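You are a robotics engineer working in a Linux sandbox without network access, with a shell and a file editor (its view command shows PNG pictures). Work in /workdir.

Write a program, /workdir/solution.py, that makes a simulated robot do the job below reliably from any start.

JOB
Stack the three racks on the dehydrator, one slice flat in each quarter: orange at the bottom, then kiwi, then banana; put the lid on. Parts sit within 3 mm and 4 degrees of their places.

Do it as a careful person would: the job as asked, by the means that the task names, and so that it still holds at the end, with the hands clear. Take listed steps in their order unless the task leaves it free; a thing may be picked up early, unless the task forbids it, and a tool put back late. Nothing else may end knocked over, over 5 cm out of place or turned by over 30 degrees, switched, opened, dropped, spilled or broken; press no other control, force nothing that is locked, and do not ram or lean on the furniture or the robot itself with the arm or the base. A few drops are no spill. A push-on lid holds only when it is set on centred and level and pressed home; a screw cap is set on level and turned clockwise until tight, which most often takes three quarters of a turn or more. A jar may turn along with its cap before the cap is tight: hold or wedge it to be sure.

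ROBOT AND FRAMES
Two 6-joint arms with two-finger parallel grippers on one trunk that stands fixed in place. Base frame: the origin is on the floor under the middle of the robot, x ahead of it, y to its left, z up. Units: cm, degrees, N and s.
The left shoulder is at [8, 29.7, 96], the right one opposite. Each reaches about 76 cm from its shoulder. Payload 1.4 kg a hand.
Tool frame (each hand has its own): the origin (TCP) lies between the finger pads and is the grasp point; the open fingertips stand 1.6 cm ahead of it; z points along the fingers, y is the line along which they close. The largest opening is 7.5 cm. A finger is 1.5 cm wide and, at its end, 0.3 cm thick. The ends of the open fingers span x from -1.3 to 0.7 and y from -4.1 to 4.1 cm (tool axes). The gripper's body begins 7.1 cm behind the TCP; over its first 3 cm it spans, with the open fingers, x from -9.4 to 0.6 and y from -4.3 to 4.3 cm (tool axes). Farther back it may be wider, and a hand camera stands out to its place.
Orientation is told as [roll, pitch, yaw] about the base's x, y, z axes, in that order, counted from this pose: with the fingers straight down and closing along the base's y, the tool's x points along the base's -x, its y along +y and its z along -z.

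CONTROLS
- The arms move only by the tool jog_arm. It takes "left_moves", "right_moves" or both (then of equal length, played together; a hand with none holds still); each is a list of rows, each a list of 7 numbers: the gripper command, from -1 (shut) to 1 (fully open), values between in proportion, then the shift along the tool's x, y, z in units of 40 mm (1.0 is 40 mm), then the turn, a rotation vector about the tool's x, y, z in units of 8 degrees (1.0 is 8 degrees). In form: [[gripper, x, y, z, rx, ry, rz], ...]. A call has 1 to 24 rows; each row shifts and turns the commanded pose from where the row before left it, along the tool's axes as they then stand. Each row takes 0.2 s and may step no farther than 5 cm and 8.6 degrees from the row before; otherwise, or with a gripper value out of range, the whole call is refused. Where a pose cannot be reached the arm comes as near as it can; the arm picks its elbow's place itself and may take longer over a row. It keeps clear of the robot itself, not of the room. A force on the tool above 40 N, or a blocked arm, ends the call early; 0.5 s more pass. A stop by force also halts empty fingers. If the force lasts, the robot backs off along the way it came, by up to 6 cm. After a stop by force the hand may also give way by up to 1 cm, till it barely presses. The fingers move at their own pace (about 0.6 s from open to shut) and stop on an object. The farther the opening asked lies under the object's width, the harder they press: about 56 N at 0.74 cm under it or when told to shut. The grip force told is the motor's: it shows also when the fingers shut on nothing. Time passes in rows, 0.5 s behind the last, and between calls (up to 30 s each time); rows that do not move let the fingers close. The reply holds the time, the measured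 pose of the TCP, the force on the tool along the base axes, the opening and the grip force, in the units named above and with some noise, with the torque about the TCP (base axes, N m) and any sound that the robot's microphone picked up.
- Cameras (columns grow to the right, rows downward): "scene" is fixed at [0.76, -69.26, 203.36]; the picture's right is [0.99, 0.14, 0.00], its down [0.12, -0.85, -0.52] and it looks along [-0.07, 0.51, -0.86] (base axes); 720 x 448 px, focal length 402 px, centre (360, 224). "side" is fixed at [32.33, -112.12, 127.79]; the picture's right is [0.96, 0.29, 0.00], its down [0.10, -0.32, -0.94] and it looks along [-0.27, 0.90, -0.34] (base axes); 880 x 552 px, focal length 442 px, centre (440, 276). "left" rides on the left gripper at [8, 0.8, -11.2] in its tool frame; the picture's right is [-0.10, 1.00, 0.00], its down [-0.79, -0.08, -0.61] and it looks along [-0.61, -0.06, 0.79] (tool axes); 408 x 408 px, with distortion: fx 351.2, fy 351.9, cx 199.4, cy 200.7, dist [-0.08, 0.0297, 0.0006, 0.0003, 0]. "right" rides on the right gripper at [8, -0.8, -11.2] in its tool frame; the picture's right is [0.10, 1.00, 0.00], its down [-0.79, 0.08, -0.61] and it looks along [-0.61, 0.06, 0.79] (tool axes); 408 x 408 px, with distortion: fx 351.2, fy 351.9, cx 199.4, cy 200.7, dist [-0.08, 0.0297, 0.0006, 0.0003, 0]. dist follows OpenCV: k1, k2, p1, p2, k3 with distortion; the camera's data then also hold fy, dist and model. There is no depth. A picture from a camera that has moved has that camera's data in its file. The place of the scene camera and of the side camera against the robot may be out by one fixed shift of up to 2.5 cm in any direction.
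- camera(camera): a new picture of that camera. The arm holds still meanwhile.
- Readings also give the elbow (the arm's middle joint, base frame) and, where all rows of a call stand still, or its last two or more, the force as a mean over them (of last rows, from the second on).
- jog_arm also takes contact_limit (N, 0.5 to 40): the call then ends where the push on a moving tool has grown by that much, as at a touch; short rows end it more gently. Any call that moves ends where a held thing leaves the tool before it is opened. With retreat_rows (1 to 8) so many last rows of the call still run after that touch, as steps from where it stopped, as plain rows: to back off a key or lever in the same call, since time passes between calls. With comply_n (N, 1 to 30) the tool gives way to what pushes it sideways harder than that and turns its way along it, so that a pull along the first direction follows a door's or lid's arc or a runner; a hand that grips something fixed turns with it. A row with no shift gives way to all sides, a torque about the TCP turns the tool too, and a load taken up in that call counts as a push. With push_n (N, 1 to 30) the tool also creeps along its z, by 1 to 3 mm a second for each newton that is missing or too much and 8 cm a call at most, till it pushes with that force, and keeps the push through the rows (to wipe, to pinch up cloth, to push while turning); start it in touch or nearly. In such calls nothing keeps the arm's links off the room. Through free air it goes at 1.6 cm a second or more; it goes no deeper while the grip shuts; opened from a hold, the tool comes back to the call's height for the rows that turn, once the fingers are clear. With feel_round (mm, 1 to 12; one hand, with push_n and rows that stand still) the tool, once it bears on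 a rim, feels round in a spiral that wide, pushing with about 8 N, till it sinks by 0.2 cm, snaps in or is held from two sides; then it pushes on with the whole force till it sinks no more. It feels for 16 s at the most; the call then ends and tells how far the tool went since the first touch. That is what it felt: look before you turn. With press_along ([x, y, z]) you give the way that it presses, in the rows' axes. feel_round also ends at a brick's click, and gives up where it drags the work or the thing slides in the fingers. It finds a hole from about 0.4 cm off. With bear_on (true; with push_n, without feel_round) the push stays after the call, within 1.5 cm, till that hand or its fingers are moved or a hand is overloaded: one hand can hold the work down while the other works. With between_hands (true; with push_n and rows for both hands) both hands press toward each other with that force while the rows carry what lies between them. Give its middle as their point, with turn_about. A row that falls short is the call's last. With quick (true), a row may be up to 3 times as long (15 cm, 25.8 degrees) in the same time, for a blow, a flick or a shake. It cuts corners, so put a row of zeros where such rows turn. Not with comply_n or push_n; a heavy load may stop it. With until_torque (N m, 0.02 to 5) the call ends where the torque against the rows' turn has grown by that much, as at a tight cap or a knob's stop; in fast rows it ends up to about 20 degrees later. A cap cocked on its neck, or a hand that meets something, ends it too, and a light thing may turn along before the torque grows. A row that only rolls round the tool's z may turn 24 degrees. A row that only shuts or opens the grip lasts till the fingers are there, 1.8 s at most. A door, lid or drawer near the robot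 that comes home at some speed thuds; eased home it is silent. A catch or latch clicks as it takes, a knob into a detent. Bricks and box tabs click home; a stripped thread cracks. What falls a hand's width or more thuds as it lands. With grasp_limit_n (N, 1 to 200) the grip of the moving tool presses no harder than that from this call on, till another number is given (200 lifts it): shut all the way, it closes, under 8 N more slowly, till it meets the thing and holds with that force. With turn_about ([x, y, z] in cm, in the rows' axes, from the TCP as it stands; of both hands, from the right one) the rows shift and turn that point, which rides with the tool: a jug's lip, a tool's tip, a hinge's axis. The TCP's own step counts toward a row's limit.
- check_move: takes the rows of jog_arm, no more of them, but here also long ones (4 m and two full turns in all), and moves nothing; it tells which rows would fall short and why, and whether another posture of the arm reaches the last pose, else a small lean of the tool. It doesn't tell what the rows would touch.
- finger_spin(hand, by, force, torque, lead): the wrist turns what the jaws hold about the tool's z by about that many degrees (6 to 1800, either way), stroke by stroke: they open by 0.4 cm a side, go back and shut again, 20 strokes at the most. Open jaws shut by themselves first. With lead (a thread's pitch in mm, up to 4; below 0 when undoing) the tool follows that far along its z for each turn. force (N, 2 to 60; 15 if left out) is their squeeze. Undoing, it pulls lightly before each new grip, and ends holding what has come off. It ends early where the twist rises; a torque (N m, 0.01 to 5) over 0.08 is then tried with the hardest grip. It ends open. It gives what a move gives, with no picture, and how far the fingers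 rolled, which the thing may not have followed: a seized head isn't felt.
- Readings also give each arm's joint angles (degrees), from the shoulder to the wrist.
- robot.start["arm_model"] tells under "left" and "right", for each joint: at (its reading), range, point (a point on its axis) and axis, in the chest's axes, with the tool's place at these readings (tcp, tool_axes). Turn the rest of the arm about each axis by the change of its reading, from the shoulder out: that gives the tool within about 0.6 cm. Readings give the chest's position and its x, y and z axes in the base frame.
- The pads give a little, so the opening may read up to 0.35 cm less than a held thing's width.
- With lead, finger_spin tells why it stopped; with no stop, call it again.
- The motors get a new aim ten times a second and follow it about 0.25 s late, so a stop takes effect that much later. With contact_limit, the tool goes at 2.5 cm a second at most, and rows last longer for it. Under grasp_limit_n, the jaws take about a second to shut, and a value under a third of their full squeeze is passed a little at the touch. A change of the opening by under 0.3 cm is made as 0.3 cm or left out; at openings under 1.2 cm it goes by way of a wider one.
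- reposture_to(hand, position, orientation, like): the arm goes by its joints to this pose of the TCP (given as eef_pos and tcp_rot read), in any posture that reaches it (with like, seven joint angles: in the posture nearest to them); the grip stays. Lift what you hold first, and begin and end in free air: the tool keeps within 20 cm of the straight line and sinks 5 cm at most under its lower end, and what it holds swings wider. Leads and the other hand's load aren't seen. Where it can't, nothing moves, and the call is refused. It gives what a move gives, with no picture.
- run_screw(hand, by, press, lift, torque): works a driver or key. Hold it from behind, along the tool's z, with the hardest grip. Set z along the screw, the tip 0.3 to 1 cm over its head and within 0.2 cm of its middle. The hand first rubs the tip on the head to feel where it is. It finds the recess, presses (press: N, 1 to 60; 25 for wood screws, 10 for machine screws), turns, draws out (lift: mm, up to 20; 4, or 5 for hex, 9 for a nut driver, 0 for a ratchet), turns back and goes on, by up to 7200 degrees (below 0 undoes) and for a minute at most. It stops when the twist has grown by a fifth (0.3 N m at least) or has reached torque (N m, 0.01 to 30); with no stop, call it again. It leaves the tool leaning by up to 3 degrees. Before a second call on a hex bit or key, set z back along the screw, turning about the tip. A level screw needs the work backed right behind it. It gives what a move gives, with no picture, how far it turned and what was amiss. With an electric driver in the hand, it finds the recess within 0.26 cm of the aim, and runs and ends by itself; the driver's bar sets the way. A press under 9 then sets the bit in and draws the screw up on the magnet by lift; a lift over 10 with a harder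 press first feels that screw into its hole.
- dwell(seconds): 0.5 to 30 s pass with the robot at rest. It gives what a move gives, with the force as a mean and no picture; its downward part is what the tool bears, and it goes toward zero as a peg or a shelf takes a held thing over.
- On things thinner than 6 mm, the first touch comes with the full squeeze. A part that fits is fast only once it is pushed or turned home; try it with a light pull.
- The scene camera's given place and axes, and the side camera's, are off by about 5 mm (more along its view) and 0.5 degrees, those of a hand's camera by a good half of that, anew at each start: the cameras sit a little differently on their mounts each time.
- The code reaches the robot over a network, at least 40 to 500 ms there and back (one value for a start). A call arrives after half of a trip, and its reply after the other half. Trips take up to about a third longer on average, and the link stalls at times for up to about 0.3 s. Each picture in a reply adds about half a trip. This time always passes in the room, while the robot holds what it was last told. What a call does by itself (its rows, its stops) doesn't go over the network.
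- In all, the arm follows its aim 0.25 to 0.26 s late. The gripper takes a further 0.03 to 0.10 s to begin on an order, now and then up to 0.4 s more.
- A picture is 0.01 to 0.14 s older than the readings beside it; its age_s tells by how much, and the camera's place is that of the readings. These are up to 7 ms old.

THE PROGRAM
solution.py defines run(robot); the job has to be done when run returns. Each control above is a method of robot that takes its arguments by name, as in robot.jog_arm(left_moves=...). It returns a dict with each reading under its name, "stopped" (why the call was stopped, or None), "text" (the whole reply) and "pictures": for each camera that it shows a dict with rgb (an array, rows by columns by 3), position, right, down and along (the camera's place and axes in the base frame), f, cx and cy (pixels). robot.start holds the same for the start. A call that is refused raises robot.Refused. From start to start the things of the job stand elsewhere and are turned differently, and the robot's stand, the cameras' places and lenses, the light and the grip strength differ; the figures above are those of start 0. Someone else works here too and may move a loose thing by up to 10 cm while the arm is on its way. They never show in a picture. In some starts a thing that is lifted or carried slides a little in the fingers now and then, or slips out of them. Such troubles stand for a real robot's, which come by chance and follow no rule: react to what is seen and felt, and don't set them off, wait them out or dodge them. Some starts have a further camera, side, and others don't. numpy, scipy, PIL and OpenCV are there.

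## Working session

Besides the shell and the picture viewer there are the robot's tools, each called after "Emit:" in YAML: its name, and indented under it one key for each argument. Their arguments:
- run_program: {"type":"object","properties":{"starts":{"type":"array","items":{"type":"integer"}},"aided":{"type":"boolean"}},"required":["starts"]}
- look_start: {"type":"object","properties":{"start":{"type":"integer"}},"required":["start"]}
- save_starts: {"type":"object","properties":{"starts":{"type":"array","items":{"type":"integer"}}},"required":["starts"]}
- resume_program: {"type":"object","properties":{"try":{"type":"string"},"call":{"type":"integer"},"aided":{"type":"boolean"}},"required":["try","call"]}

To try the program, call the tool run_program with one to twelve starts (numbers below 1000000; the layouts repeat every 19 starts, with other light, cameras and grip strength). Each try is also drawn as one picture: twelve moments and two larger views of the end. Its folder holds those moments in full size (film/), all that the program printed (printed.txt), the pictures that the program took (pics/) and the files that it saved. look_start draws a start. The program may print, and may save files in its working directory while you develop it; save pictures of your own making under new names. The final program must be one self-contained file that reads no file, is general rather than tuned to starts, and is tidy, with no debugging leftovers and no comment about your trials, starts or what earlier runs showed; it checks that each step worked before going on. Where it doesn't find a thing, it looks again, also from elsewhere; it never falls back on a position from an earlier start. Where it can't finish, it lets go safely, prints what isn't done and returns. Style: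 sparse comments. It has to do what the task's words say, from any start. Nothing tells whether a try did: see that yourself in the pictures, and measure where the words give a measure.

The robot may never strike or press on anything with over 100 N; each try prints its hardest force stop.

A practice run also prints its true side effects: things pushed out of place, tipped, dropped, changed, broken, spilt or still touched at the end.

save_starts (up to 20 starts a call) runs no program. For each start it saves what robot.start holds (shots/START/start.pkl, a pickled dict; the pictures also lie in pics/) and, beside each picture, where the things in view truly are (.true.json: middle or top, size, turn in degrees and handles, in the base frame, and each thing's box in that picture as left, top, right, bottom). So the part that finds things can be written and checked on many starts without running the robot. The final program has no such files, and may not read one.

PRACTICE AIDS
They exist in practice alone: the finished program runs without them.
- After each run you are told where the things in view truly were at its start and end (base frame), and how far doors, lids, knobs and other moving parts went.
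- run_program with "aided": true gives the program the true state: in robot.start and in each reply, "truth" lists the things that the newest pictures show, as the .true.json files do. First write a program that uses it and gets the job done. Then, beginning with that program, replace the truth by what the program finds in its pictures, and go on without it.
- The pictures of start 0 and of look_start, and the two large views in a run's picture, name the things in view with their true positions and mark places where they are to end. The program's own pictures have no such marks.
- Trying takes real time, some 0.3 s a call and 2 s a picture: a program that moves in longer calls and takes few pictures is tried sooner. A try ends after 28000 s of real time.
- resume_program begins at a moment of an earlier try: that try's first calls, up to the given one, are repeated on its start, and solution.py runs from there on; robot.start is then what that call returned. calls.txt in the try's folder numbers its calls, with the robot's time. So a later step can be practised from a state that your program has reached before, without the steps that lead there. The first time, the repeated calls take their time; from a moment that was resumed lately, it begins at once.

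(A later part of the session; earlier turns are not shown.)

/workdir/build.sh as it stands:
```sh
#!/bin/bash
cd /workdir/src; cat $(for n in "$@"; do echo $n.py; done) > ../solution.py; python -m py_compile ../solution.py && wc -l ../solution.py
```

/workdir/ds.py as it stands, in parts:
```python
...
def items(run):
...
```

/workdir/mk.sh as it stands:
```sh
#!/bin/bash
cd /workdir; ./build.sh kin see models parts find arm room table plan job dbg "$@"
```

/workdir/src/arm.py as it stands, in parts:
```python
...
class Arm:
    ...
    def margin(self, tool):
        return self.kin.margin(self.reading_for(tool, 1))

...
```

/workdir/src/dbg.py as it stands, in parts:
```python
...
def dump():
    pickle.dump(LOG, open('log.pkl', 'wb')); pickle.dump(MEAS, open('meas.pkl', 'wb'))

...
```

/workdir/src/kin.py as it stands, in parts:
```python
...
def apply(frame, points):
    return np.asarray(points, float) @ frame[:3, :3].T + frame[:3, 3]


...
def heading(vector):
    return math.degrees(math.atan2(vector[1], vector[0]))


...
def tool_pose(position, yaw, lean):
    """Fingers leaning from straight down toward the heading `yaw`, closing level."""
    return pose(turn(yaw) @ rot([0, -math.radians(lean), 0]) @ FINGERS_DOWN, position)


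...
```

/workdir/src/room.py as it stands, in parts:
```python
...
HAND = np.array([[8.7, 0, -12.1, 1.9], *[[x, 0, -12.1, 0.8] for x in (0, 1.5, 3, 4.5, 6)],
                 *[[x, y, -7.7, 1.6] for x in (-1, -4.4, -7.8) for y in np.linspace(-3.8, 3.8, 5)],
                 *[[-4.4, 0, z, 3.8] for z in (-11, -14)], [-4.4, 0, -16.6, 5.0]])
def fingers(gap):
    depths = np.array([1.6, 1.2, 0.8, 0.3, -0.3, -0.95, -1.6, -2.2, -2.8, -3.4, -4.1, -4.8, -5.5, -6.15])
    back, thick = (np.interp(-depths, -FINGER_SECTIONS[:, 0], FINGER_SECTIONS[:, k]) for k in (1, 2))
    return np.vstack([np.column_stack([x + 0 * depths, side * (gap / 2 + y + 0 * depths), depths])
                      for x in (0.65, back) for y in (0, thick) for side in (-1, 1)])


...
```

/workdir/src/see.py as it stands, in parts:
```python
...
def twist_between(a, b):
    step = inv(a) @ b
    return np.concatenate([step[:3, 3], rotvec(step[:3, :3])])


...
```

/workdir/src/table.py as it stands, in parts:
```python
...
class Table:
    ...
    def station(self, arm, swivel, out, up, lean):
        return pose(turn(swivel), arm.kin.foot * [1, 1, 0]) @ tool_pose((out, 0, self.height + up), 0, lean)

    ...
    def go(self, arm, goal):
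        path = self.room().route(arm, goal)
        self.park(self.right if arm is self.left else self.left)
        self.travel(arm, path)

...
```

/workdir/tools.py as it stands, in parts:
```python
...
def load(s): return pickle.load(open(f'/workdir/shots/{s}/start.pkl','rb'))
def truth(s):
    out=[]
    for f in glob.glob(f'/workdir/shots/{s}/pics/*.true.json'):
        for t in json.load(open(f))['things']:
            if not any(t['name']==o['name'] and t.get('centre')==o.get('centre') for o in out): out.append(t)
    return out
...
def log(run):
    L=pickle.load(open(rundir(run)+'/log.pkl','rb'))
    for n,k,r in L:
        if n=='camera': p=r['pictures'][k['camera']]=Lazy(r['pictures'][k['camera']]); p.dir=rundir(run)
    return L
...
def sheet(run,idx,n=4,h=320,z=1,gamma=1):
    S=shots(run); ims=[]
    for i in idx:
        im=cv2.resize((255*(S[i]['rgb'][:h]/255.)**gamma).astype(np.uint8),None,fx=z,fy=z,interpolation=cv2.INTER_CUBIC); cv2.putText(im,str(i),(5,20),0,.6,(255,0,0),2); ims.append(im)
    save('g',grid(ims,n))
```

```bash
cd /workdir && cat tools.py && cat runs/017_start13/notes.txt | tail -30 && cat src/exp10.py src/exp8.py && cat g1.py
```

```text
import pickle, json, numpy as np, cv2, glob, os
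def load(s): return pickle.load(open(f'/workdir/shots/{s}/start.pkl','rb'))
def truth(s):
    out=[]
    for f in glob.glob(f'/workdir/shots/{s}/pics/*.true.json'):
        for t in json.load(open(f))['things']:
            if not any(t['name']==o['name'] and t.get('centre')==o.get('centre') for o in out): out.append(t)
    return out
def save(name,rgb): cv2.imwrite(f'/workdir/v/{name}.png',np.ascontiguousarray(rgb[...,::-1]))
def grid(ims,n):
    h=max(i.shape[0] for i in ims); w=max(i.shape[1] for i in ims)
    rows=(len(ims)+n-1)//n
    g=np.zeros((rows*h,n*w,3),np.uint8)
    for k,i in enumerate(ims):
        if i.ndim==2: i=np.dstack([i]*3)
        g[k//n*h:k//n*h+i.shape[0],k%n*w:k%n*w+i.shape[1]]=i
    return g
import sys; sys.path.insert(0,'/workdir/src')
np.set_printoptions(precision=2,suppress=True,linewidth=180)
def pics(run,cam=None):
    L=pickle.load(open(glob.glob(f'/workdir/runs/{run:03d}_*')[0]+'/log.pkl','rb'))
    return [l for l in L if l['what']=='pic' and (cam is None or l['cam']==cam)]
def KD(p):
    return np.array([[p['f'],0,p['cx']],[0,p.get('fy',p['f']),p['cy']],[0,0,1.]]), np.array(p.get('dist',np.zeros(5)),float)
def campose(p):
    from kin import pose, Rotation
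    return pose(Rotation.from_matrix(np.array([p['right'],p['down'],p['along']]).T).as_matrix(),p['position'])
def rectify(p,T,half,res,z=0):
    K,D=KD(p); g=np.arange(-half,half,res)+res/2
    X,Y=np.meshgrid(g,g); P=np.stack([X,Y,np.full_like(X,z)],-1).reshape(-1,3)@T[:3,:3].T+T[:3,3]
    uv=cv2.projectPoints(P,np.zeros(3),np.zeros(3),K,D)[0].reshape(len(g),len(g),2).astype(np.float32)
    return cv2.remap(p['rgb'],uv[...,0],uv[...,1],cv2.INTER_CUBIC)
def lib(*names):
    g={}
    exec(compile(''.join(open(f'/workdir/src/{n}.py').read() for n in names),'lib','exec'),g)
    return g
def draw(view,local,pts,col=(255,0,0),im=None,z=2):
    if im is None: im=cv2.resize(np.clip(view.rgb,0,255).astype(np.uint8),None,fx=z,fy=z,interpolation=cv2.INTER_CUBIC)
    P=np.asarray(pts)[:,:3]@local[:3,:3].T+local[:3,3]
    for u in view.pixels(P): cv2.circle(im,tuple(np.round(((u+.5)*z-.5)*8).astype(int).tolist()),6,col,-1,cv2.LINE_AA,3)
    return im
def rundir(run): return glob.glob(f'/workdir/runs/{run:03d}_*' if isinstance(run,int) else '/workdir/runs/%03d_start%d'%run)[0]
class Lazy(dict):
    def __getitem__(s,k):
        v=dict.__getitem__(s,k)
        return np.ascontiguousarray(cv2.imread(s.dir+'/'+v)[...,::-1]) if k=='rgb' and isinstance(v,str) else v
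def log(run):
    L=pickle.load(open(rundir(run)+'/log.pkl','rb'))
    for n,k,r in L:
        if n=='camera': p=r['pictures'][k['camera']]=Lazy(r['pictures'][k['camera']]); p.dir=rundir(run)
    return L
def shots(run): return [r['pictures'][k['camera']] for n,k,r in log(run) if n=='camera']
def sheet(run,idx,n=4,h=320,z=1,gamma=1):
    S=shots(run); ims=[]
    for i in idx:
        im=cv2.resize((255*(S[i]['rgb'][:h]/255.)**gamma).astype(np.uint8),None,fx=z,fy=z,interpolation=cv2.INTER_CUBIC); cv2.putText(im,str(i),(5,20),0,.6,(255,0,0),2); ims.append(im)
    save('g',grid(ims,n))
[0 0 p-1] mount left 0.83 [-0.19 -0.2   0.13]
[0 0 p-1] mount right 0.87 [ 0.22 -0.    0.14]
[3 5 p0] base left 1.00 226 [ 0.5 -1.8 -0.  -0.2  0.   0. ]
[5 8 p1] base left 1.00 214 [ 0.6  1.   0.6  0.4 -0.4  0. ]
[7 13 p2] base left 1.00 230 [ 3.5 -1.8  1.  -0.5 -0.8  0.2]
[9 16 p3] base left 1.00 215 [ 0.4 -0.1 -0.1 -0.  -0.1 -0.1]
[9 16 p3] mount left 0.90 [-0.2  -0.2   0.27]
[29 42 p13] found rack 0.72 0.99 760 [62.64 63.92 74.74] 0.36
[29 42 p13] found rack 0.74 0.99 826 [42.95 79.11 74.76] 0.42
[29 42 p13] found rack 0.64 1.00 713 [40.31 58.39 74.48] 0.21
[33 58 p14] base right
[35 60 p15] base right
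[37 63 p16] base right
[39 66 p17] base right
[41 68 p18] base right
[43 71 p19] base right
[43 71 p19] GAVE UP the right camera cannot measure the dehydrator

def EXP(job):
    job.survey(); checkpoint(job)
    def g(o, rows=2, **k):
        arm.opening = o
        s = arm.send([arm.aim] * rows, **k)
        return '%.2f/%.1f%s' % (arm.gap, arm.reply[arm.hand + '_grasp_force'], '!' if s else '')
    plans = {BANANA: ((3.27, 2.95), (3.2, 2.88), (3.14, 2.82), (3.65, 2.92)), KIWI: ((4.5, 4.18), (4.4, 4.08)), ORANGE: ((5.6, 5.28), (5.5, 5.18))}
    for fruit, ways in plans.items():
      for (pre, ask), part in zip(ways, sorted(job.all(fruit), key=lambda p: -p.centre[1])):
        arm = job.nearer_arm(part.centre)
        m = Planner(job).merits(arm, part, part) - abs(LEANS - 12)[:, None] / 30
        i, j = np.unravel_index(m.argmax(), m.shape); yaw, lean = YAWS[j], LEANS[i]
        try: job.approach(arm, part, backed(grasp_on(fruit, part.frame, yaw, lean), 6), fruit.width + 1.1)
        except Trouble as t: note('TROUBLE', t); continue
        goal = grasp_on(fruit, part.likely, yaw, lean)
        job.reach(arm, backed(goal, 1.8), 0.2); job.reach(arm, goal, 0.12, step=0.6)
        out = []
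        for n in range(6 if fruit is BANANA else 3):
            a = g(pre, 1); b = g(ask, 2); out.append(a[:4] + '>' + b)
            if n == 0:
                s = arm.move(shifted(goal, 6 * UP), shifted(goal, 2 * UP), step=3, rest=1)
                out.append('up%s%s' % ('!' if s else '', truth_near(part.frame, fruit)['centre'][2]))
                arm.move(shifted(goal, 0.1 * UP), step=0.8, rest=1)
            g(fruit.width + 0.8, 1)
        note('GRIP', fruit.name[0], arm.hand[0], pre, ask, *out)
        arm.move(backed(goal, 4))

def EXP(job):
    job.survey(); checkpoint(job)
    part = job.all(Lid)[0]; arm = job.nearer_arm(part.centre)
    note("lid", part.centre, part.yaw, [apart(a.kin.foot, part.centre) for a in job.arms])
    F = lambda: arm.reply.get(f"{arm.hand}_mean force")
    for lean, claw, press, sign in ((56, 0.0, 1.2, 1), (48, 3.0, 1.2, -1), (40, 3.0, 1.2, 1), (56, 3.0, 2.5, -1)):
      try:
        yaw = heading(part.centre - arm.kin.foot); way = -turn(yaw)[:, 0]
        hook = grasp_pose(part.centre + 5.5 * way, yaw, lean)
        if arm.margin(hook) < 0.2: hook = grasp_pose(part.centre + 7 * way, yaw, lean)
        if arm.margin(hook) < 0.2 or job.room().clearance(arm, hook, claw) < 0: note('skip', lean, arm.margin(hook), job.room().clearance(arm, hook, claw)); continue
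        job.approach(arm, part, shifted(backed(hook, 3), 3.5 * UP), claw)
        job.reach(arm, shifted(hook, 0.6 * UP), 0.25)
        low = shifted(hook, -press * UP + 0.7 * press * way)
        arm.move(low, step=0.3, rest=3)
        note("pressed", lean, claw, press, arm.tool[:3, 3] - hook[:3, 3], F())
        side = np.cross(UP, way) * sign
        for k in (1, 2):
            arm.move(shifted(low, 2 * k * side), step=0.4, rest=3)
            note("drag", arm.tool[:3, 3] - hook[:3, 3], F())
        arm.move(shifted(backed(arm.tool, 3), 4 * UP), rest=1)
        before = part.centre.copy(); job.calibration.release(part); part.sighting = None
        job.glimpse(part, arm.look()) or job.revisit(part, arm)
        note("lid moved", part.centre - before, part.yaw)
      except Trouble as t: note('TROUBLE', t)
    def g(o, rows=2, **k):
        arm.opening = o
        s = arm.send([arm.aim] * rows, **k)
        return '%.2f/%.1f%s' % (arm.gap, arm.reply[arm.hand + '_grasp_force'], '!' if s else '')
    for k, part in enumerate(sorted(job.all(BANANA), key=lambda p: -p.centre[1])):
        arm = job.nearer_arm(part.centre); fruit = BANANA
        m = Planner(job).merits(arm, part, part) - abs(LEANS - 12)[:, None] / 30
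        i, j = np.unravel_index(m.argmax(), m.shape); yaw, lean = YAWS[j], LEANS[i]
        try: job.approach(arm, part, backed(grasp_on(fruit, part.frame, yaw, lean), 6), fruit.width + 1.1)
        except Trouble as t: note('TROUBLE', t); continue
        goal = grasp_on(fruit, part.likely, yaw, lean)
        job.reach(arm, backed(goal, 1.8), 0.2); job.reach(arm, goal, 0.12, step=0.6)
        start = (3.66, 3.74, 3.82, 3.9)[k]
        out = []
        for n in range(14):
            t = CLOCK[0]; a = g(start, 1); b = g(0, 1, grasp_limit_n=1.0); c = g(0, 3)
            out.append((a, b, c))
        note('BAN', k, arm.hand, start, out)
        arm.move(shifted(goal, 3 * UP), step=0.8); arm.shoot()
        note('up', g(0), told_near(part.frame, fruit))
        arm.move(shifted(goal, 0.1 * UP), step=0.8, rest=1)
        g(fruit.width + 0.6)
        arm.move(backed(goal, 4)); arm.shoot()
from tools import *
for s in map(int,sys.argv[2:]):
    L=log((int(sys.argv[1]),s)); print('==',s); cur=None
    for i,(n,k,r) in enumerate(L):
        if n!='jog_arm': continue
        h='left' if 'left_moves' in k else 'right'; g=(k[h+'_moves'][-1][0]+1)*3.75
        if abs(g-3.65)<.03: cur=[str(i)+h[0]]; t=r['time']
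        if cur is not None:
            cur.append('%.2f/%.1f'%(r[h+'_finger_gap'],r[h+'_grasp_force'])+('!' if r['stopped'] else '')+('(%.1fs)'%(r['time']-t) if len(cur)==2 else ''))
            if g>3.8: print(*cur); cur=None
```

```bash
cd /workdir && python -c "
from tools import *
sheet((17,13),range(14,20),n=3,h=408)"
```

```text
(no output)
```

View /workdir/v/g.png

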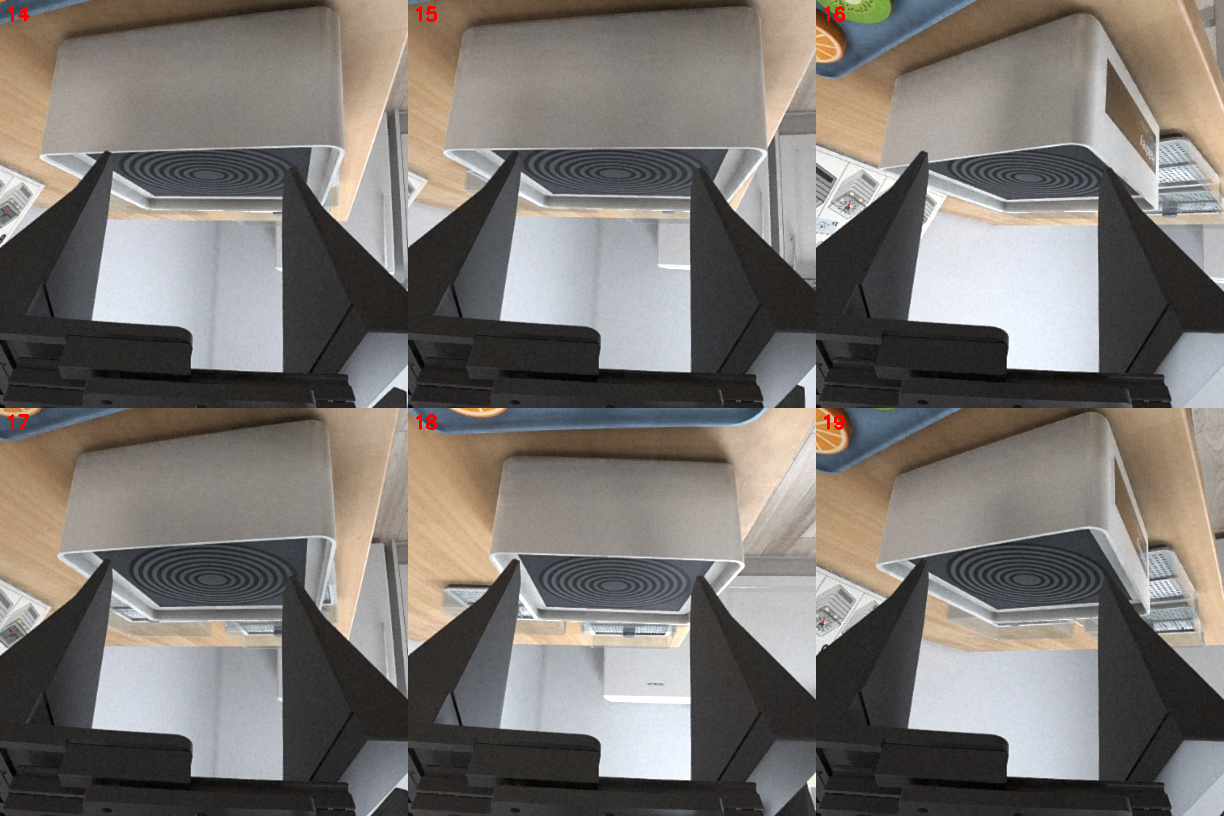

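```bash
cd /workdir && cat ck.py off.py | head -60; python -c "
from tools import *
s=load(0); m=s['arm_model']['right']; print(np.array(m['range']), m['at'])
for k in range(19):
    t=truth(k); b=[x for x in t if 'base' in x['name']][0]['centre']; 
    sl=[x['centre'] for x in t if any(n in x['name'] for n in ('orange','kiwi','banana'))]
    print(k,b,round(np.hypot(b[0]-6,b[1]+30),1),round(np.hypot(b[0]-6,b[1]-30),1),'nearest slice',min(sl,key=lambda c:np.hypot(c[0],max(abs(c[1])-10,0))))
"
```

```text
import os,sys,pickle
sys.path.insert(0,'/workdir')
import solution as S
from solution import *
S.note=lambda *a: None
def load_ck(path):
    S.NAMES['robot']=None
    return S.Loader(open(path,'rb')).load()
from tools import *
def note(*a): pass
G=lib('kin','see','models','parts','find','arm','room','table','plan','job'); G['note']=note; globals().update(G)
KINDS={k.name:k for k in (Rack,Lid,*FRUITS)}
class Run:
    def __init__(s,run):
        s.log=log(run); s.meas=pickle.load(open(rundir(run)+'/meas.pkl','rb'))
        s.calls=[i for i,l in enumerate(s.log) if l[0]=='camera']
    def pic(s,i): n,k,r=s.log[s.calls[i]]; return r['pictures'][k['camera']]
    def truth(s,i):
        r=s.log[s.calls[i]][2]
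        return r.get('truth') or s.log[s.calls[i]-1][2].get('truth',[])
    def last(s,i): return [l for l in s.log[:s.calls[i]] if l[0]!='camera'][-1][2]
    def view(s,m):
        v=View(s.pic(m['pic']),m['frame'],m['cast']); v.free=np.unpackbits(m['free'])[:408*408].reshape(408,408); v.arm=v.read=None; return v
    def of(s,pic,kind): return [m for m in s.meas if m['pic']==pic and m['kind']==kind and abs(m['sig']-(s.pic(pic)['rgb'][:9,:9]/m['cast']).mean(2).sum())<.5]
def tframe(t,kind): return pose(turn(t['yaw']),[*t['centre'][:2],(sum(t['foot_top_z'])-t['size'][2])/2+kind.origin])
def true_in_room(R,pic,name):
    """true frames of slices in the room frame of this picture, by way of the rack fit"""
    m=[m for m in R.of(pic,'rack') if m['fit']]
    if not m: return None,[]
    m=m[-1]; F=m['fit'][0]; T=R.truth(pic); racks=[t for t in T if 'rack' in t['name'] and t['centre'][2]>80]
    if not racks: return None,[]
    r=tframe(max(racks,key=lambda t:t['centre'][2]),Rack); d=heading(F[:3,0])-heading(r[:3,0]); r=r@pose(turn(d-wrap(d,90)))
    return R.view(m),[F@inv(r)@tframe(t,KINDS[name]) for t in T if name in t['name'] and t['centre'][2]>r[2,3]]
[[-148.  173.]
 [ -88.  118.]
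 [   0.    0.]
 [   2.  175.]
 [ -88.   88.]
 [   2.  178.]
 [-118.  118.]] [-18.61, 5.89, 0.0, 96.83, 77.46, 90.47, -18.31]
0 [49.5, 28.6, 78.2] 73.0 43.5 nearest slice [40.7, 6.4, 75.1]
1 [50.6, 27.7, 78.2] 72.9 44.7 nearest slice [42.0, -12.3, 75.1]
2 [38.4, 40.6, 78.2] 77.7 34.1 nearest slice [39.4, 20.4, 75.1]
3 [55.7, 9.7, 78.2] 63.6 53.7 nearest slice [43.1, -8.2, 75.1]
4 [49.3, 18.4, 78.2] 64.9 44.8 nearest slice [21.0, -9.5, 75.1]
5 [44.5, 38.1, 78.2] 78.2 39.3 nearest slice [28.8, 1.1, 75.1]
6 [53.6, 19.1, 78.2] 68.4 48.8 nearest slice [44.2, 1.0, 75.1]
7 [55.0, 19.4, 78.2] 69.6 50.1 nearest slice [38.9, -16.1, 75.1]
8 [40.3, 38.2, 78.2] 76.3 35.3 nearest slice [31.2, 8.8, 75.1]
9 [40.5, 39.8, 78.2] 77.9 35.9 nearest slice [29.4, 1.0, 75.1]
10 [55.4, 7.8, 78.2] 62.2 54.2 nearest slice [39.6, -17.8, 75.1]
11 [35.7, 37.0, 78.2] 73.3 30.5 nearest slice [23.5, -0.2, 75.1]
12 [56.8, 2.7, 78.2] 60.4 57.7 nearest slice [42.7, -17.5, 75.1]
13 [40.8, 37.3, 78.2] 75.8 35.6 nearest slice [31.9, -1.3, 75.1]
14 [55.0, 11.9, 78.2] 64.5 52.2 nearest slice [39.9, -18.3, 75.1]
15 [52.0, 30.3, 78.2] 75.8 46.0 nearest slice [40.7, 11.2, 75.1]
16 [49.5, 29.9, 78.2] 74.0 43.5 nearest slice [40.9, 12.5, 75.1]
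17 [53.8, 21.7, 78.2] 70.4 48.5 nearest slice [39.6, -16.5, 75.1]
18 [53.6, 16.9, 78.2] 66.8 49.4 nearest slice [44.7, -12.4, 75.1]
```

```bash
cd /workdir && grep -n "MOVE banana\|at grasp\|STOP\|TROUBLE" runs/016_start4/notes.txt | sed -n 1,60p | tail -32
```

```text
196:[427 754 p91] at grasp [ 0.3 -0.2 57.4 -0.  -0.1  0.1] lag [-1.8  0.9 15.  -0.7  0.2 -0.1] F [-0.7, 2.7, -0.2]
198:[431 761 p91] TROUBLE the fingers missed the banana
200:[431 761 p91] MOVE banana left 7.95 lean 12 [21.54 -9.42 75.75] to [48.07 24.66 90.05] True
202:[445 779 p92] at grasp [ 0.4 -0.2 54.   0.1 -0.   0.1] lag [-2.9  1.2 15.  -0.8 -0.2 -0.1] F [-0.3, 1.7, 0.0]
204:[449 786 p92] TROUBLE the fingers missed the banana
206:[449 786 p92] MOVE banana left 7.95 lean 12 [21.65 -9.43 75.75] to [48.07 24.66 90.05] True
208:[463 804 p93] at grasp [ 0.3  0.1 55.1 -0.2 -0.   0.2] lag [-2.   0.9 15.  -0.3 -0.1 -0.1] F [0.1, 0.5, -0.3]
210:[467 811 p93] TROUBLE the fingers missed the banana
212:[467 811 p93] MOVE banana left 7.95 lean 12 [21.6  -9.4  75.75] to [48.07 24.66 90.05] True
214:[481 830 p94] at grasp [-0.6 -0.7 50.9  0.1 -0.1 -0.1] lag [-1.2  0.6 15.  -0.1 -0.8 -0.7] F [0.4, -1.4, -0.5]
216:[485 836 p94] TROUBLE the fingers missed the banana
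218:[485 836 p94] MOVE banana left 7.94 lean 12 [21.66 -9.42 75.75] to [48.07 24.66 90.05] True
220:[499 854 p95] at grasp [-0.4  0.1 53.7 -0.  -0.   0. ] lag [ 0.5 -0.9 15.  -0.3 -1.6 -2.5] F [0.0, -1.5, -0.6]
222:[503 862 p95] TROUBLE the fingers missed the banana
224:[503 862 p95] MOVE banana left 7.95 lean 12 [21.57 -9.41 75.75] to [48.07 24.66 90.05] True
226:[517 880 p96] at grasp [ 0.7 -0.7 55.  -0.1 -0.5 -0.8] lag [ 5.6 -5.4 15.  -0.8 -3.4 -3.4] F [-0.8, 0.6, 0.8]
228:[521 887 p96] TROUBLE the fingers missed the banana
230:[521 887 p96] MOVE banana left 7.95 lean 12 [21.55 -9.43 75.75] to [48.07 24.66 90.05] True
232:[535 906 p97] at grasp [ 0.3 -0.4 50.9  0.1 -0.2  0.1] lag [ 5.1 -3.2 15.  -1.7 -3.4 -3.4] F [0.7, -1.1, -0.7]
234:[539 913 p97] TROUBLE the fingers missed the banana
236:[539 913 p97] MOVE banana left 7.95 lean 12 [21.58 -9.36 75.75] to [48.07 24.66 90.05] True
238:[553 931 p98] at grasp [ 1.1 -0.  51.1 -0.7 -1.  -0.9] lag [10.8 -2.3 15.  -3.4 -3.4 -3.4] F [-0.5, -0.2, 0.7]
240:[557 938 p98] TROUBLE the fingers missed the banana
242:[557 938 p98] MOVE banana left 7.95 lean 12 [21.57 -9.41 75.75] to [48.07 24.66 90.05] True
244:[571 956 p99] at grasp [ 0.1 -0.2 47.  -0.7 -0.8 -0.6] lag [ 9.8 -0.3 15.  -3.4 -3.4 -3.4] F [0.6, -1.1, -0.4]
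246:[575 963 p99] TROUBLE the fingers missed the banana
248:[575 963 p99] MOVE banana left 7.95 lean 12 [21.57 -9.4  75.75] to [48.07 24.66 90.05] True
250:[589 981 p100] at grasp [ 0.4 -0.4 46.2 -0.5 -0.7 -0.6] lag [ 7.6 -0.9 15.  -3.4 -3.4 -3.4] F [-0.1, -1.1, -1.1]
252:[593 988 p100] TROUBLE the fingers missed the banana
254:[593 988 p100] MOVE banana left 7.95 lean 12 [21.62 -9.38 75.75] to [48.07 24.66 90.05] True
256:[607 1006 p101] at grasp [ 0.1 -0.5 45.2 -0.6 -0.9 -0.3] lag [ 6.6 -3.3 15.  -3.4 -3.4 -3.4] F [1.3, -0.6, 0.5]
258:[611 1013 p101] TROUBLE the fingers missed the banana
```

```bash
cd /workdir && python -c "
from tools import *
L=log((16,4))
for i in range(418,428):
    n,k,r=L[i]
    if n=='jog_arm': print(i,r['left_eef_pos'],r['left_tcp_rot'],r['right_eef_pos'],r['stopped'])
print(L[426][2]['text']); print([k for k in L[426][2]])
"
```

```text
418 [20.5, -7.9, 82.32] [-1.7, -12.2, -70.0] [22.79, -50.61, 98.74] None
419 [20.53, -7.9, 82.33] [-1.7, -12.2, -69.9] [22.79, -50.61, 98.74] None
420 [20.56, -8.01, 82.41] [-1.7, -12.3, -70.0] [22.79, -50.61, 98.74] None
421 [20.47, -8.07, 82.38] [-1.6, -12.2, -70.2] [22.79, -50.61, 98.74] None
422 [20.47, -8.07, 82.38] [-1.6, -12.2, -70.2] [22.79, -50.61, 98.74] None
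423 [20.49, -8.02, 82.36] [-1.6, -12.1, -70.1] [22.79, -50.61, 98.74] None
424 [20.48, -8.03, 82.34] [-1.6, -12.0, -69.9] [22.79, -50.61, 98.74] None
425 [20.49, -7.99, 82.34] [-1.6, -11.9, -69.9] [22.79, -50.61, 98.74] None
426 [20.49, -7.99, 82.34] [-1.6, -11.9, -69.9] [22.79, -50.61, 98.74] None
427 [20.55, -8.01, 82.32] [-1.6, -11.9, -69.8] [22.79, -50.61, 98.74] None
time: 752.5
left_eef_pos: [20.49, -7.99, 82.34]
left_tcp_rot: [-1.6, -11.9, -69.9]
left_ft_force: [-1.0, -0.2, 0.5]
left_ft_torque: [-0.01, 0.0, 0.01]
left_finger_gap: 4.35
left_grasp_force: 0.0
left_joint angles: [68.5, 35.2, 0.0, 93.9, 39.0, 88.1, -1.3]
left_elbow: [12.28, 14.01, 117.59]
right_eef_pos: [22.79, -50.61, 98.74]
right_tcp_rot: [-2.5, 1.0, -51.3]
right_ft_force: [1.2, -0.5, -0.3]
right_ft_torque: [0.04, -0.02, 0.02]
right_finger_gap: 7.51
right_grasp_force: 0.0
right_joint angles: [-49.5, 9.1, 0.0, 93.3, 78.7, 92.5, 1.7]
right_elbow: [9.99, -34.71, 122.09]
left joints allow a turn about the tool's z of: [0.0, -120.0]
chest position: [-0.01, -0.0, 95.99]
chest axes: [[1.0, 0.0, 0.0], [0.0, 1.0, 0.0], [0.0, 0.0, 1.0]]
['stopped', 'text', 'time', 'left_eef_pos', 'left_tcp_rot', 'left_ft_force', 'left_ft_torque', 'left_finger_gap', 'left_grasp_force', 'left_joint angles', 'left_elbow', 'right_eef_pos', 'right_tcp_rot', 'right_ft_force', 'right_ft_torque', 'right_finger_gap', 'right_grasp_force', 'right_joint angles', 'right_elbow', "left joints allow a turn about the tool's z of", 'chest position', 'chest axes', 'truth', 'pictures']
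```

```bash
cd /workdir && cat > src/exp11.py <<'E'

def EXP(job):
    out = []
    for arm in job.arms:
      sgn = 1 if arm is job.left else -1
      for lean, aside, z in ((0, 0, 76.2), (20, 0, 76.2), (12, 40, 76.2), (12, -40, 76.2), (12, 0, 90)):
        for y in (-20, -10, 0, 10):
          for x in (14, 17, 20, 23, 26, 29):
            p = np.array([x, y * sgn, z]); goal = tool_pose(p, heading(p - arm.kin.foot) + aside * sgn, lean)
            q = np.array([34, y * sgn, z + 4]); via = tool_pose(q, heading(q - arm.kin.foot), lean)
            path = [arm.aim, via, goal]
            rows = [[1, *(s[:3] / 4).tolist(), *(np.degrees(s[3:]) / 8).tolist()] for s in (twist_between(a, b) for a, b in zip(path, path[1:]))]
            r = arm.robot.check_move(**{arm.hand + '_moves': rows})
            out.append((arm.hand, lean, aside, z, x, y, arm.kin.margin(via), arm.kin.margin(goal), goal, {k: v for k, v in r.items() if k not in ('truth', 'pictures')}))
    pickle.dump(out, open('cm.pkl', 'wb'))
E
./mk.sh exp11
```

```text
2006 ../solution.py
```

Emit:
run_program:
  starts: [4]
  aided: true

```text
start 4: the program ran to its end; ended at 68 s after 243 calls; force stops 0; side effects: none; picture: runs/018_start4/film.png
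truly, at the start (base frame, cm): dehydrator base middle [49.3, 18.4, 78.2], turned -115.0 degrees; drying rack middle [57.2, 41.3, 76.0], turned -120.0 degrees; orange slice middle [43.7, 2.5, 75.0], turned 58.0 degrees; orange slice middle [39.8, -3.8, 75.0], turned 108.0 degrees; orange slice middle [35.9, -10.1, 75.0], turned 158.0 degrees; orange slice middle [32.0, -16.4, 75.0], turned -152.0 degrees; drying rack middle [77.0, 28.9, 76.0], turned 140.0 degrees; kiwi slice middle [37.7, 6.2, 75.0], turned 58.0 degrees; kiwi slice middle [33.8, -0.1, 75.0], turned 108.0 degrees; kiwi slice middle [29.9, -6.4, 75.0], turned 158.0 degrees; kiwi slice middle [26.1, -12.7, 75.0], turned -152.0 degrees; drying rack middle [75.2, 57.7, 76.0], turned -53.0 degrees; banana slice middle [30.7, 9.6, 75.1], turned -147.0 degrees; banana slice middle [28.7, 3.1, 75.1], turned 108.0 degrees; banana slice middle [24.8, -3.2, 75.1], turned 158.0 degrees; banana slice middle [21.0, -9.5, 75.1], turned -152.0 degrees
truly, at the end (base frame, cm): dehydrator base middle [49.3, 18.4, 78.2], turned -115.0 degrees; drying rack middle [57.2, 41.3, 76.0], turned -120.0 degrees; orange slice middle [43.7, 2.5, 75.0], turned 58.0 degrees; orange slice middle [39.8, -3.8, 75.0], turned 108.0 degrees; orange slice middle [35.9, -10.1, 75.0], turned 158.0 degrees; orange slice middle [32.0, -16.4, 75.0], turned -152.0 degrees; drying rack middle [77.0, 28.9, 76.0], turned 140.0 degrees; kiwi slice middle [37.7, 6.2, 75.0], turned 58.0 degrees; kiwi slice middle [33.8, -0.1, 75.0], turned 108.0 degrees; kiwi slice middle [29.9, -6.4, 75.0], turned 158.0 degrees; kiwi slice middle [26.1, -12.7, 75.0], turned -152.0 degrees; drying rack middle [75.2, 57.7, 76.0], turned -53.0 degrees; banana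 slice middle [30.7, 9.6, 75.1], turned -147.0 degrees; banana slice middle [28.7, 3.1, 75.1], turned 108.0 degrees; banana slice middle [24.8, -3.2, 75.1], turned 158.0 degrees; banana slice middle [21.0, -9.5, 75.1], turned -152.0 degrees
```

```bash
cd /workdir && python -c "
from tools import *
import collections,re
O=pickle.load(open('runs/018_start4/cm.pkl','rb'))
print(O[8][-1]); print(O[5][-1])
c=collections.Counter(re.sub(r'[-\d.]+','#',o[-1]['text']) for o in O)
for k,v in c.items(): print(v,k[:400])
"
```

```text
{'stopped': None, 'text': 'left hand would fall short: row 1, 2 (row 1: the arm would meet the other arm; short by 24.1 cm and 35.0 degrees; no clear posture reaches the last pose from here)', 'left hand would fall short': 'row 1, 2 (row 1: the arm would meet the other arm; short by 24.1 cm and 35.0 degrees; no clear posture reaches the last pose from here)'}
{'stopped': None, 'text': 'left hand would fall short: row 1, 2 (row 1: the arm would meet the other arm; short by 33.4 cm and 43.0 degrees; no clear posture reaches the last pose from here)', 'left hand would fall short': 'row 1, 2 (row 1: the arm would meet the other arm; short by 33.4 cm and 43.0 degrees; no clear posture reaches the last pose from here)'}
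66 left hand would fall short: row #, # (row #: the arm would meet the other arm; short by # cm and # degrees; no clear posture reaches the last pose from here)
22 left hand would fall short: row #, # (row #: the arm would meet the other arm; short by # cm and # degrees; no clear posture reaches the last pose from here; it does with the tool turned by [#, #, #] degrees about the base axes)
2 left hand would fall short: row # (row #: the arm would meet the other arm; short by # cm and # degrees; no clear posture reaches the last pose from here)
1 left hand would fall short: row # (row #: the arm would meet the other arm; short by # cm and # degrees; no clear posture reaches the last pose from here; it does with the tool turned by [#, #, #] degrees about the base axes)
9 left hand would fall short: row # (row #: the arm would meet the other arm; short by # cm and # degrees; another posture of the arm reaches the last pose)
7 left hand would fall short: row # (row #: the arm would meet the robot's body; short by # cm and # degrees; no clear posture reaches the last pose from here)
5 left hand would fall short: row # (row #: the arm would meet the robot's body; short by # cm and # degrees; no clear posture reaches the last pose from here; it does with the tool turned by [#, #, #] degrees about the base axes)
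35 every row is in reach
2 left hand would fall short: row #, # (row #: the arm would meet the other arm; short by # cm and # degrees; another posture of the arm reaches the last pose)
25 right hand would fall short: row #, # (row #: the arm would meet the other arm; short by # cm and # degrees; no clear posture reaches the last pose from here)
17 right hand would fall short: row #, # (row #: the arm would meet the other arm; short by # cm and # degrees; no clear posture reaches the last pose from here; it does with the tool turned by [#, #, #] degrees about the base axes)
9 right hand would fall short: row #, # (row #: the arm would meet the other arm; short by # cm and # degrees; another posture of the arm reaches the last pose)
20 right hand would fall short: row # (row #: the arm would meet the robot's body; short by # cm and # degrees; no clear posture reaches the last pose from here)
11 right hand would fall short: row # (row #: the arm would meet the robot's body; short by # cm and # degrees; no clear posture reaches the last pose from here; it does with the tool turned by [#, #, #] degrees about the base axes)
1 right hand would fall short: row # (row #: the arm would meet the other arm; short by # cm and # degrees; no clear posture reaches the last pose from here; it does with the tool turned by [#, #, #] degrees about the base axes)
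2 right hand would fall short: row # (row #: the arm would meet the other arm; short by # cm and # degrees; another posture of the arm reaches the last pose)
6 right hand would fall short: row #, # (row #: joint # at its end (# is at the shoulder); short by # cm and # degrees; no clear posture reaches the last pose from here; it does with the tool turned by [#, #, #] degrees about the base axes)
```

```bash
cd /workdir && cat > src/exp11.py <<'E'

def EXP(job):
    out = []
    for arm in job.arms:
      sgn = 1 if arm is job.left else -1
      job.go(arm, job.station(arm, -30 * sgn, 36, 22, 5))
      for lean, aside, z in ((0, 0, 76.2), (12, 0, 76.2), (24, 0, 76.2), (12, 40, 76.2), (12, -40, 76.2), (12, -70, 76.2), (12, 0, 84), (12, 0, 92), (12, 0, 100), (30, 25, 92)):
        for y in (-20, -10, 0, 10, 20):
          for x in (10, 14, 17, 20, 23, 26):
            p = np.array([x, y * sgn, z]); goal = tool_pose(p, heading(p - arm.kin.foot) + aside * sgn, lean)
            q = np.array([32, y * sgn * 0.8 + 6 * sgn, z + 2]); via = tool_pose(q, heading(q - arm.kin.foot), lean)
            if arm.kin.margin(goal) < 0: continue
            path = [arm.aim, via, goal]
            rows = [[1, *(s[:3] / 4).tolist(), *(np.degrees(s[3:]) / 8).tolist()] for s in (twist_between(a, b) for a, b in zip(path, path[1:]))]
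            r = arm.robot.check_move(**{arm.hand + '_moves': rows})
            out.append((arm.hand, lean, aside, z, x, y, arm.kin.margin(via), arm.kin.margin(goal), goal, {k: v for k, v in r.items() if k not in ('truth', 'pictures')}))
    pickle.dump(out, open('cm.pkl', 'wb'))
E
./mk.sh exp11
```

```text
2008 ../solution.py
```

Emit:
run_program:
  starts: [4]
  aided: true

```text
start 4: the program ran to its end; ended at 155 s after 558 calls; force stops 0; side effects: none; picture: runs/019_start4/film.png
truly, at the start (base frame, cm): dehydrator base middle [49.3, 18.4, 78.2], turned -115.0 degrees; drying rack middle [57.2, 41.3, 76.0], turned -120.0 degrees; orange slice middle [43.7, 2.5, 75.0], turned 58.0 degrees; orange slice middle [39.8, -3.8, 75.0], turned 108.0 degrees; orange slice middle [35.9, -10.1, 75.0], turned 158.0 degrees; orange slice middle [32.0, -16.4, 75.0], turned -152.0 degrees; drying rack middle [77.0, 28.9, 76.0], turned 140.0 degrees; kiwi slice middle [37.7, 6.2, 75.0], turned 58.0 degrees; kiwi slice middle [33.8, -0.1, 75.0], turned 108.0 degrees; kiwi slice middle [29.9, -6.4, 75.0], turned 158.0 degrees; kiwi slice middle [26.1, -12.7, 75.0], turned -152.0 degrees; drying rack middle [75.2, 57.7, 76.0], turned -53.0 degrees; banana slice middle [30.7, 9.6, 75.1], turned -147.0 degrees; banana slice middle [28.7, 3.1, 75.1], turned 108.0 degrees; banana slice middle [24.8, -3.2, 75.1], turned 158.0 degrees; banana slice middle [21.0, -9.5, 75.1], turned -152.0 degrees
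truly, at the end (base frame, cm): dehydrator base middle [49.3, 18.4, 78.2], turned -115.0 degrees; drying rack middle [57.2, 41.3, 76.0], turned -120.0 degrees; orange slice middle [43.7, 2.5, 75.0], turned 58.0 degrees; orange slice middle [39.8, -3.8, 75.0], turned 108.0 degrees; orange slice middle [35.9, -10.1, 75.0], turned 158.0 degrees; orange slice middle [32.0, -16.4, 75.0], turned -152.0 degrees; drying rack middle [77.0, 28.9, 76.0], turned 140.0 degrees; kiwi slice middle [37.7, 6.2, 75.0], turned 58.0 degrees; kiwi slice middle [33.8, -0.1, 75.0], turned 108.0 degrees; kiwi slice middle [29.9, -6.4, 75.0], turned 158.0 degrees; kiwi slice middle [26.1, -12.7, 75.0], turned -152.0 degrees; drying rack middle [75.2, 57.7, 76.0], turned -53.0 degrees; banana slice middle [30.7, 9.6, 75.1], turned -147.0 degrees; banana slice middle [28.7, 3.1, 75.1], turned 108.0 degrees; banana slice middle [24.8, -3.2, 75.1], turned 158.0 degrees; banana slice middle [21.0, -9.5, 75.1], turned -152.0 degrees
```

```bash
cd /workdir && python -c "
from tools import *
import collections,re
O=pickle.load(open('runs/019_start4/cm.pkl','rb'))
D=collections.defaultdict(lambda:collections.defaultdict(list))
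for h,lean,aside,z,x,y,mv,mg,g,r in O:
    t=r['text']; c='.' if 'every row' in t else 'B' if 'body' in t else 'O' if 'other arm' in t else 'J'
    if '(row 1' in t: c=c.lower()
    D[h,lean,aside,z][y].append((x,c))
for k,v in D.items(): print('%-26s'%str(k),*['y%d:'%y+''.join(dict(v.get(y,[])).get(x,'_') for x in (10,14,17,20,23,26)) for y in (-20,-10,0,10,20)])
"
```

```text
('left', 0, 0, 76.2)       y-20:______ y-10:BBBB.. y0:BBBB.. y10:BBBB.. y20:BBBB..
('left', 12, 0, 76.2)      y-20:BBBB.. y-10:BBBB.. y0:BBBB.. y10:BBBBB. y20:BBBBBB
('left', 24, 0, 76.2)      y-20:BBBBB. y-10:BBBBB. y0:BBBBB. y10:BBBBBB y20:___BBB
('left', 12, 40, 76.2)     y-20:BBBBBB y-10:BBBBBB y0:BBBBBB y10:BBBBBB y20:BBBBBB
('left', 12, -40, 76.2)    y-20:BBBBB. y-10:BBBBB. y0:BBBBB. y10:BBBB.. y20:BBBB..
('left', 12, -70, 76.2)    y-20:BBBBB_ y-10:BBBBB. y0:BBBBB. y10:BBBBB. y20:BBBBB.
('left', 12, 0, 84)        y-20:BBBB__ y-10:BBBB.. y0:BBBB.. y10:BBBB.. y20:BBBB..
('left', 12, 0, 92)        y-20:______ y-10:...... y0:...... y10:...... y20:BBB...
('left', 12, 0, 100)       y-20:______ y-10:...... y0:...... y10:...... y20:......
('left', 30, 25, 92)       y-20:...... y-10:...... y0:...... y10:...... y20:BBBB..
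('right', 0, 0, 76.2)      y-20:______ y-10:BBBB.. y0:BBBB.. y10:BBBB.. y20:BBBB..
('right', 12, 0, 76.2)     y-20:BBBB.. y-10:BBBB.. y0:BBBB.. y10:BBBBB. y20:BBBBBB
('right', 24, 0, 76.2)     y-20:BBBB.. y-10:BBBBB. y0:BBBBB. y10:BBBBBB y20:___BBB
('right', 12, 40, 76.2)    y-20:BBBBBB y-10:BBBBBB y0:BBBBBB y10:BBBBBB y20:BBBBBB
('right', 12, -40, 76.2)   y-20:BBBBB. y-10:BBBBB. y0:BBBBB. y10:BBBB.. y20:BBBB..
('right', 12, -70, 76.2)   y-20:BBBBB_ y-10:BBBBB. y0:BBBBB. y10:BBBBB. y20:BBBBB.
('right', 12, 0, 84)       y-20:BBBB__ y-10:BBBB.. y0:BBBB.. y10:BBBB.. y20:BBBB..
('right', 12, 0, 92)       y-20:______ y-10:...... y0:...... y10:...... y20:BBB...
('right', 12, 0, 100)      y-20:______ y-10:...... y0:...... y10:...... y20:......
('right', 30, 25, 92)      y-20:...... y-10:...... y0:...... y10:...... y20:BBBB..
```

```bash
cd /workdir && cat > t1.py <<'E'
from off import *
O=pickle.load(open('runs/019_start4/cm.pkl','rb'))
P=[(np.vstack([apply(o[8],HAND[:,:3]),apply(o[8],fingers(7.5))]),'body' in o[-1]['text']) for o in O]
R=np.concatenate([HAND[:,3],np.zeros(len(fingers(1)))])
res=[]
for X in np.arange(8,18,.25):
  for Z in np.arange(86,104,.5):
    d=np.array([(np.hypot(np.maximum(p[:,0]-X,0),np.maximum(p[:,2]-Z,0))+np.minimum(np.maximum(p[:,0]-X,p[:,2]-Z),0)-R).min() for p,b in P]); b=np.array([b for p,b in P])
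    res.append((((d<0)!=b).sum(),X,Z,d[b].max(),d[~b].min()))
for r in sorted(res)[:8]: print(r)
_,X,Z,*_=min(res)
for o,(p,b) in zip(O,P):
    d=(np.hypot(np.maximum(p[:,0]-X,0),np.maximum(p[:,2]-Z,0))+np.minimum(np.maximum(p[:,0]-X,p[:,2]-Z),0)-R).min()
    if (d<0)!=b and o[0]=='left': print(o[:6],b,round(d,1))
E
python t1.py
```

```text
(np.int64(21), np.float64(16.0), np.float64(86.0), np.float64(5.532367939900804), np.float64(-0.322448657184188))
(np.int64(21), np.float64(16.25), np.float64(86.0), np.float64(5.377970104186471), np.float64(-0.5693672921774513))
(np.int64(21), np.float64(16.25), np.float64(86.5), np.float64(4.988306635280006), np.float64(-0.5888303278143936))
(np.int64(23), np.float64(15.0), np.float64(90.0), np.float64(3.9993525777003227), np.float64(-1.400184999394202))
(np.int64(23), np.float64(15.25), np.float64(89.0), np.float64(4.305296798841645), np.float64(-1.650184999394202))
(np.int64(23), np.float64(15.25), np.float64(89.5), np.float64(4.046033631502763), np.float64(-1.650184999394202))
(np.int64(23), np.float64(15.25), np.float64(90.0), np.float64(3.782489298420618), np.float64(-1.650184999394202))
(np.int64(23), np.float64(15.75), np.float64(86.0), np.float64(5.69356018703246), np.float64(-0.0746909644356728))
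('left', 12, 0, 76.2, 23, 0) False -0.3
('left', 24, 0, 76.2, 23, -20) True 0.2
('left', 24, 0, 76.2, 23, -10) True 0.1
('left', 12, 0, 84, 20, 20) True 0.2
('left', 12, 0, 92, 10, 20) True 4.3
('left', 12, 0, 92, 14, 20) True 4.3
('left', 12, 0, 92, 17, 20) True 4.3
('left', 30, 25, 92, 10, 20) True 4.3
('left', 30, 25, 92, 14, 20) True 4.3
('left', 30, 25, 92, 17, 20) True 4.3
('left', 30, 25, 92, 20, 20) True 5.5
```

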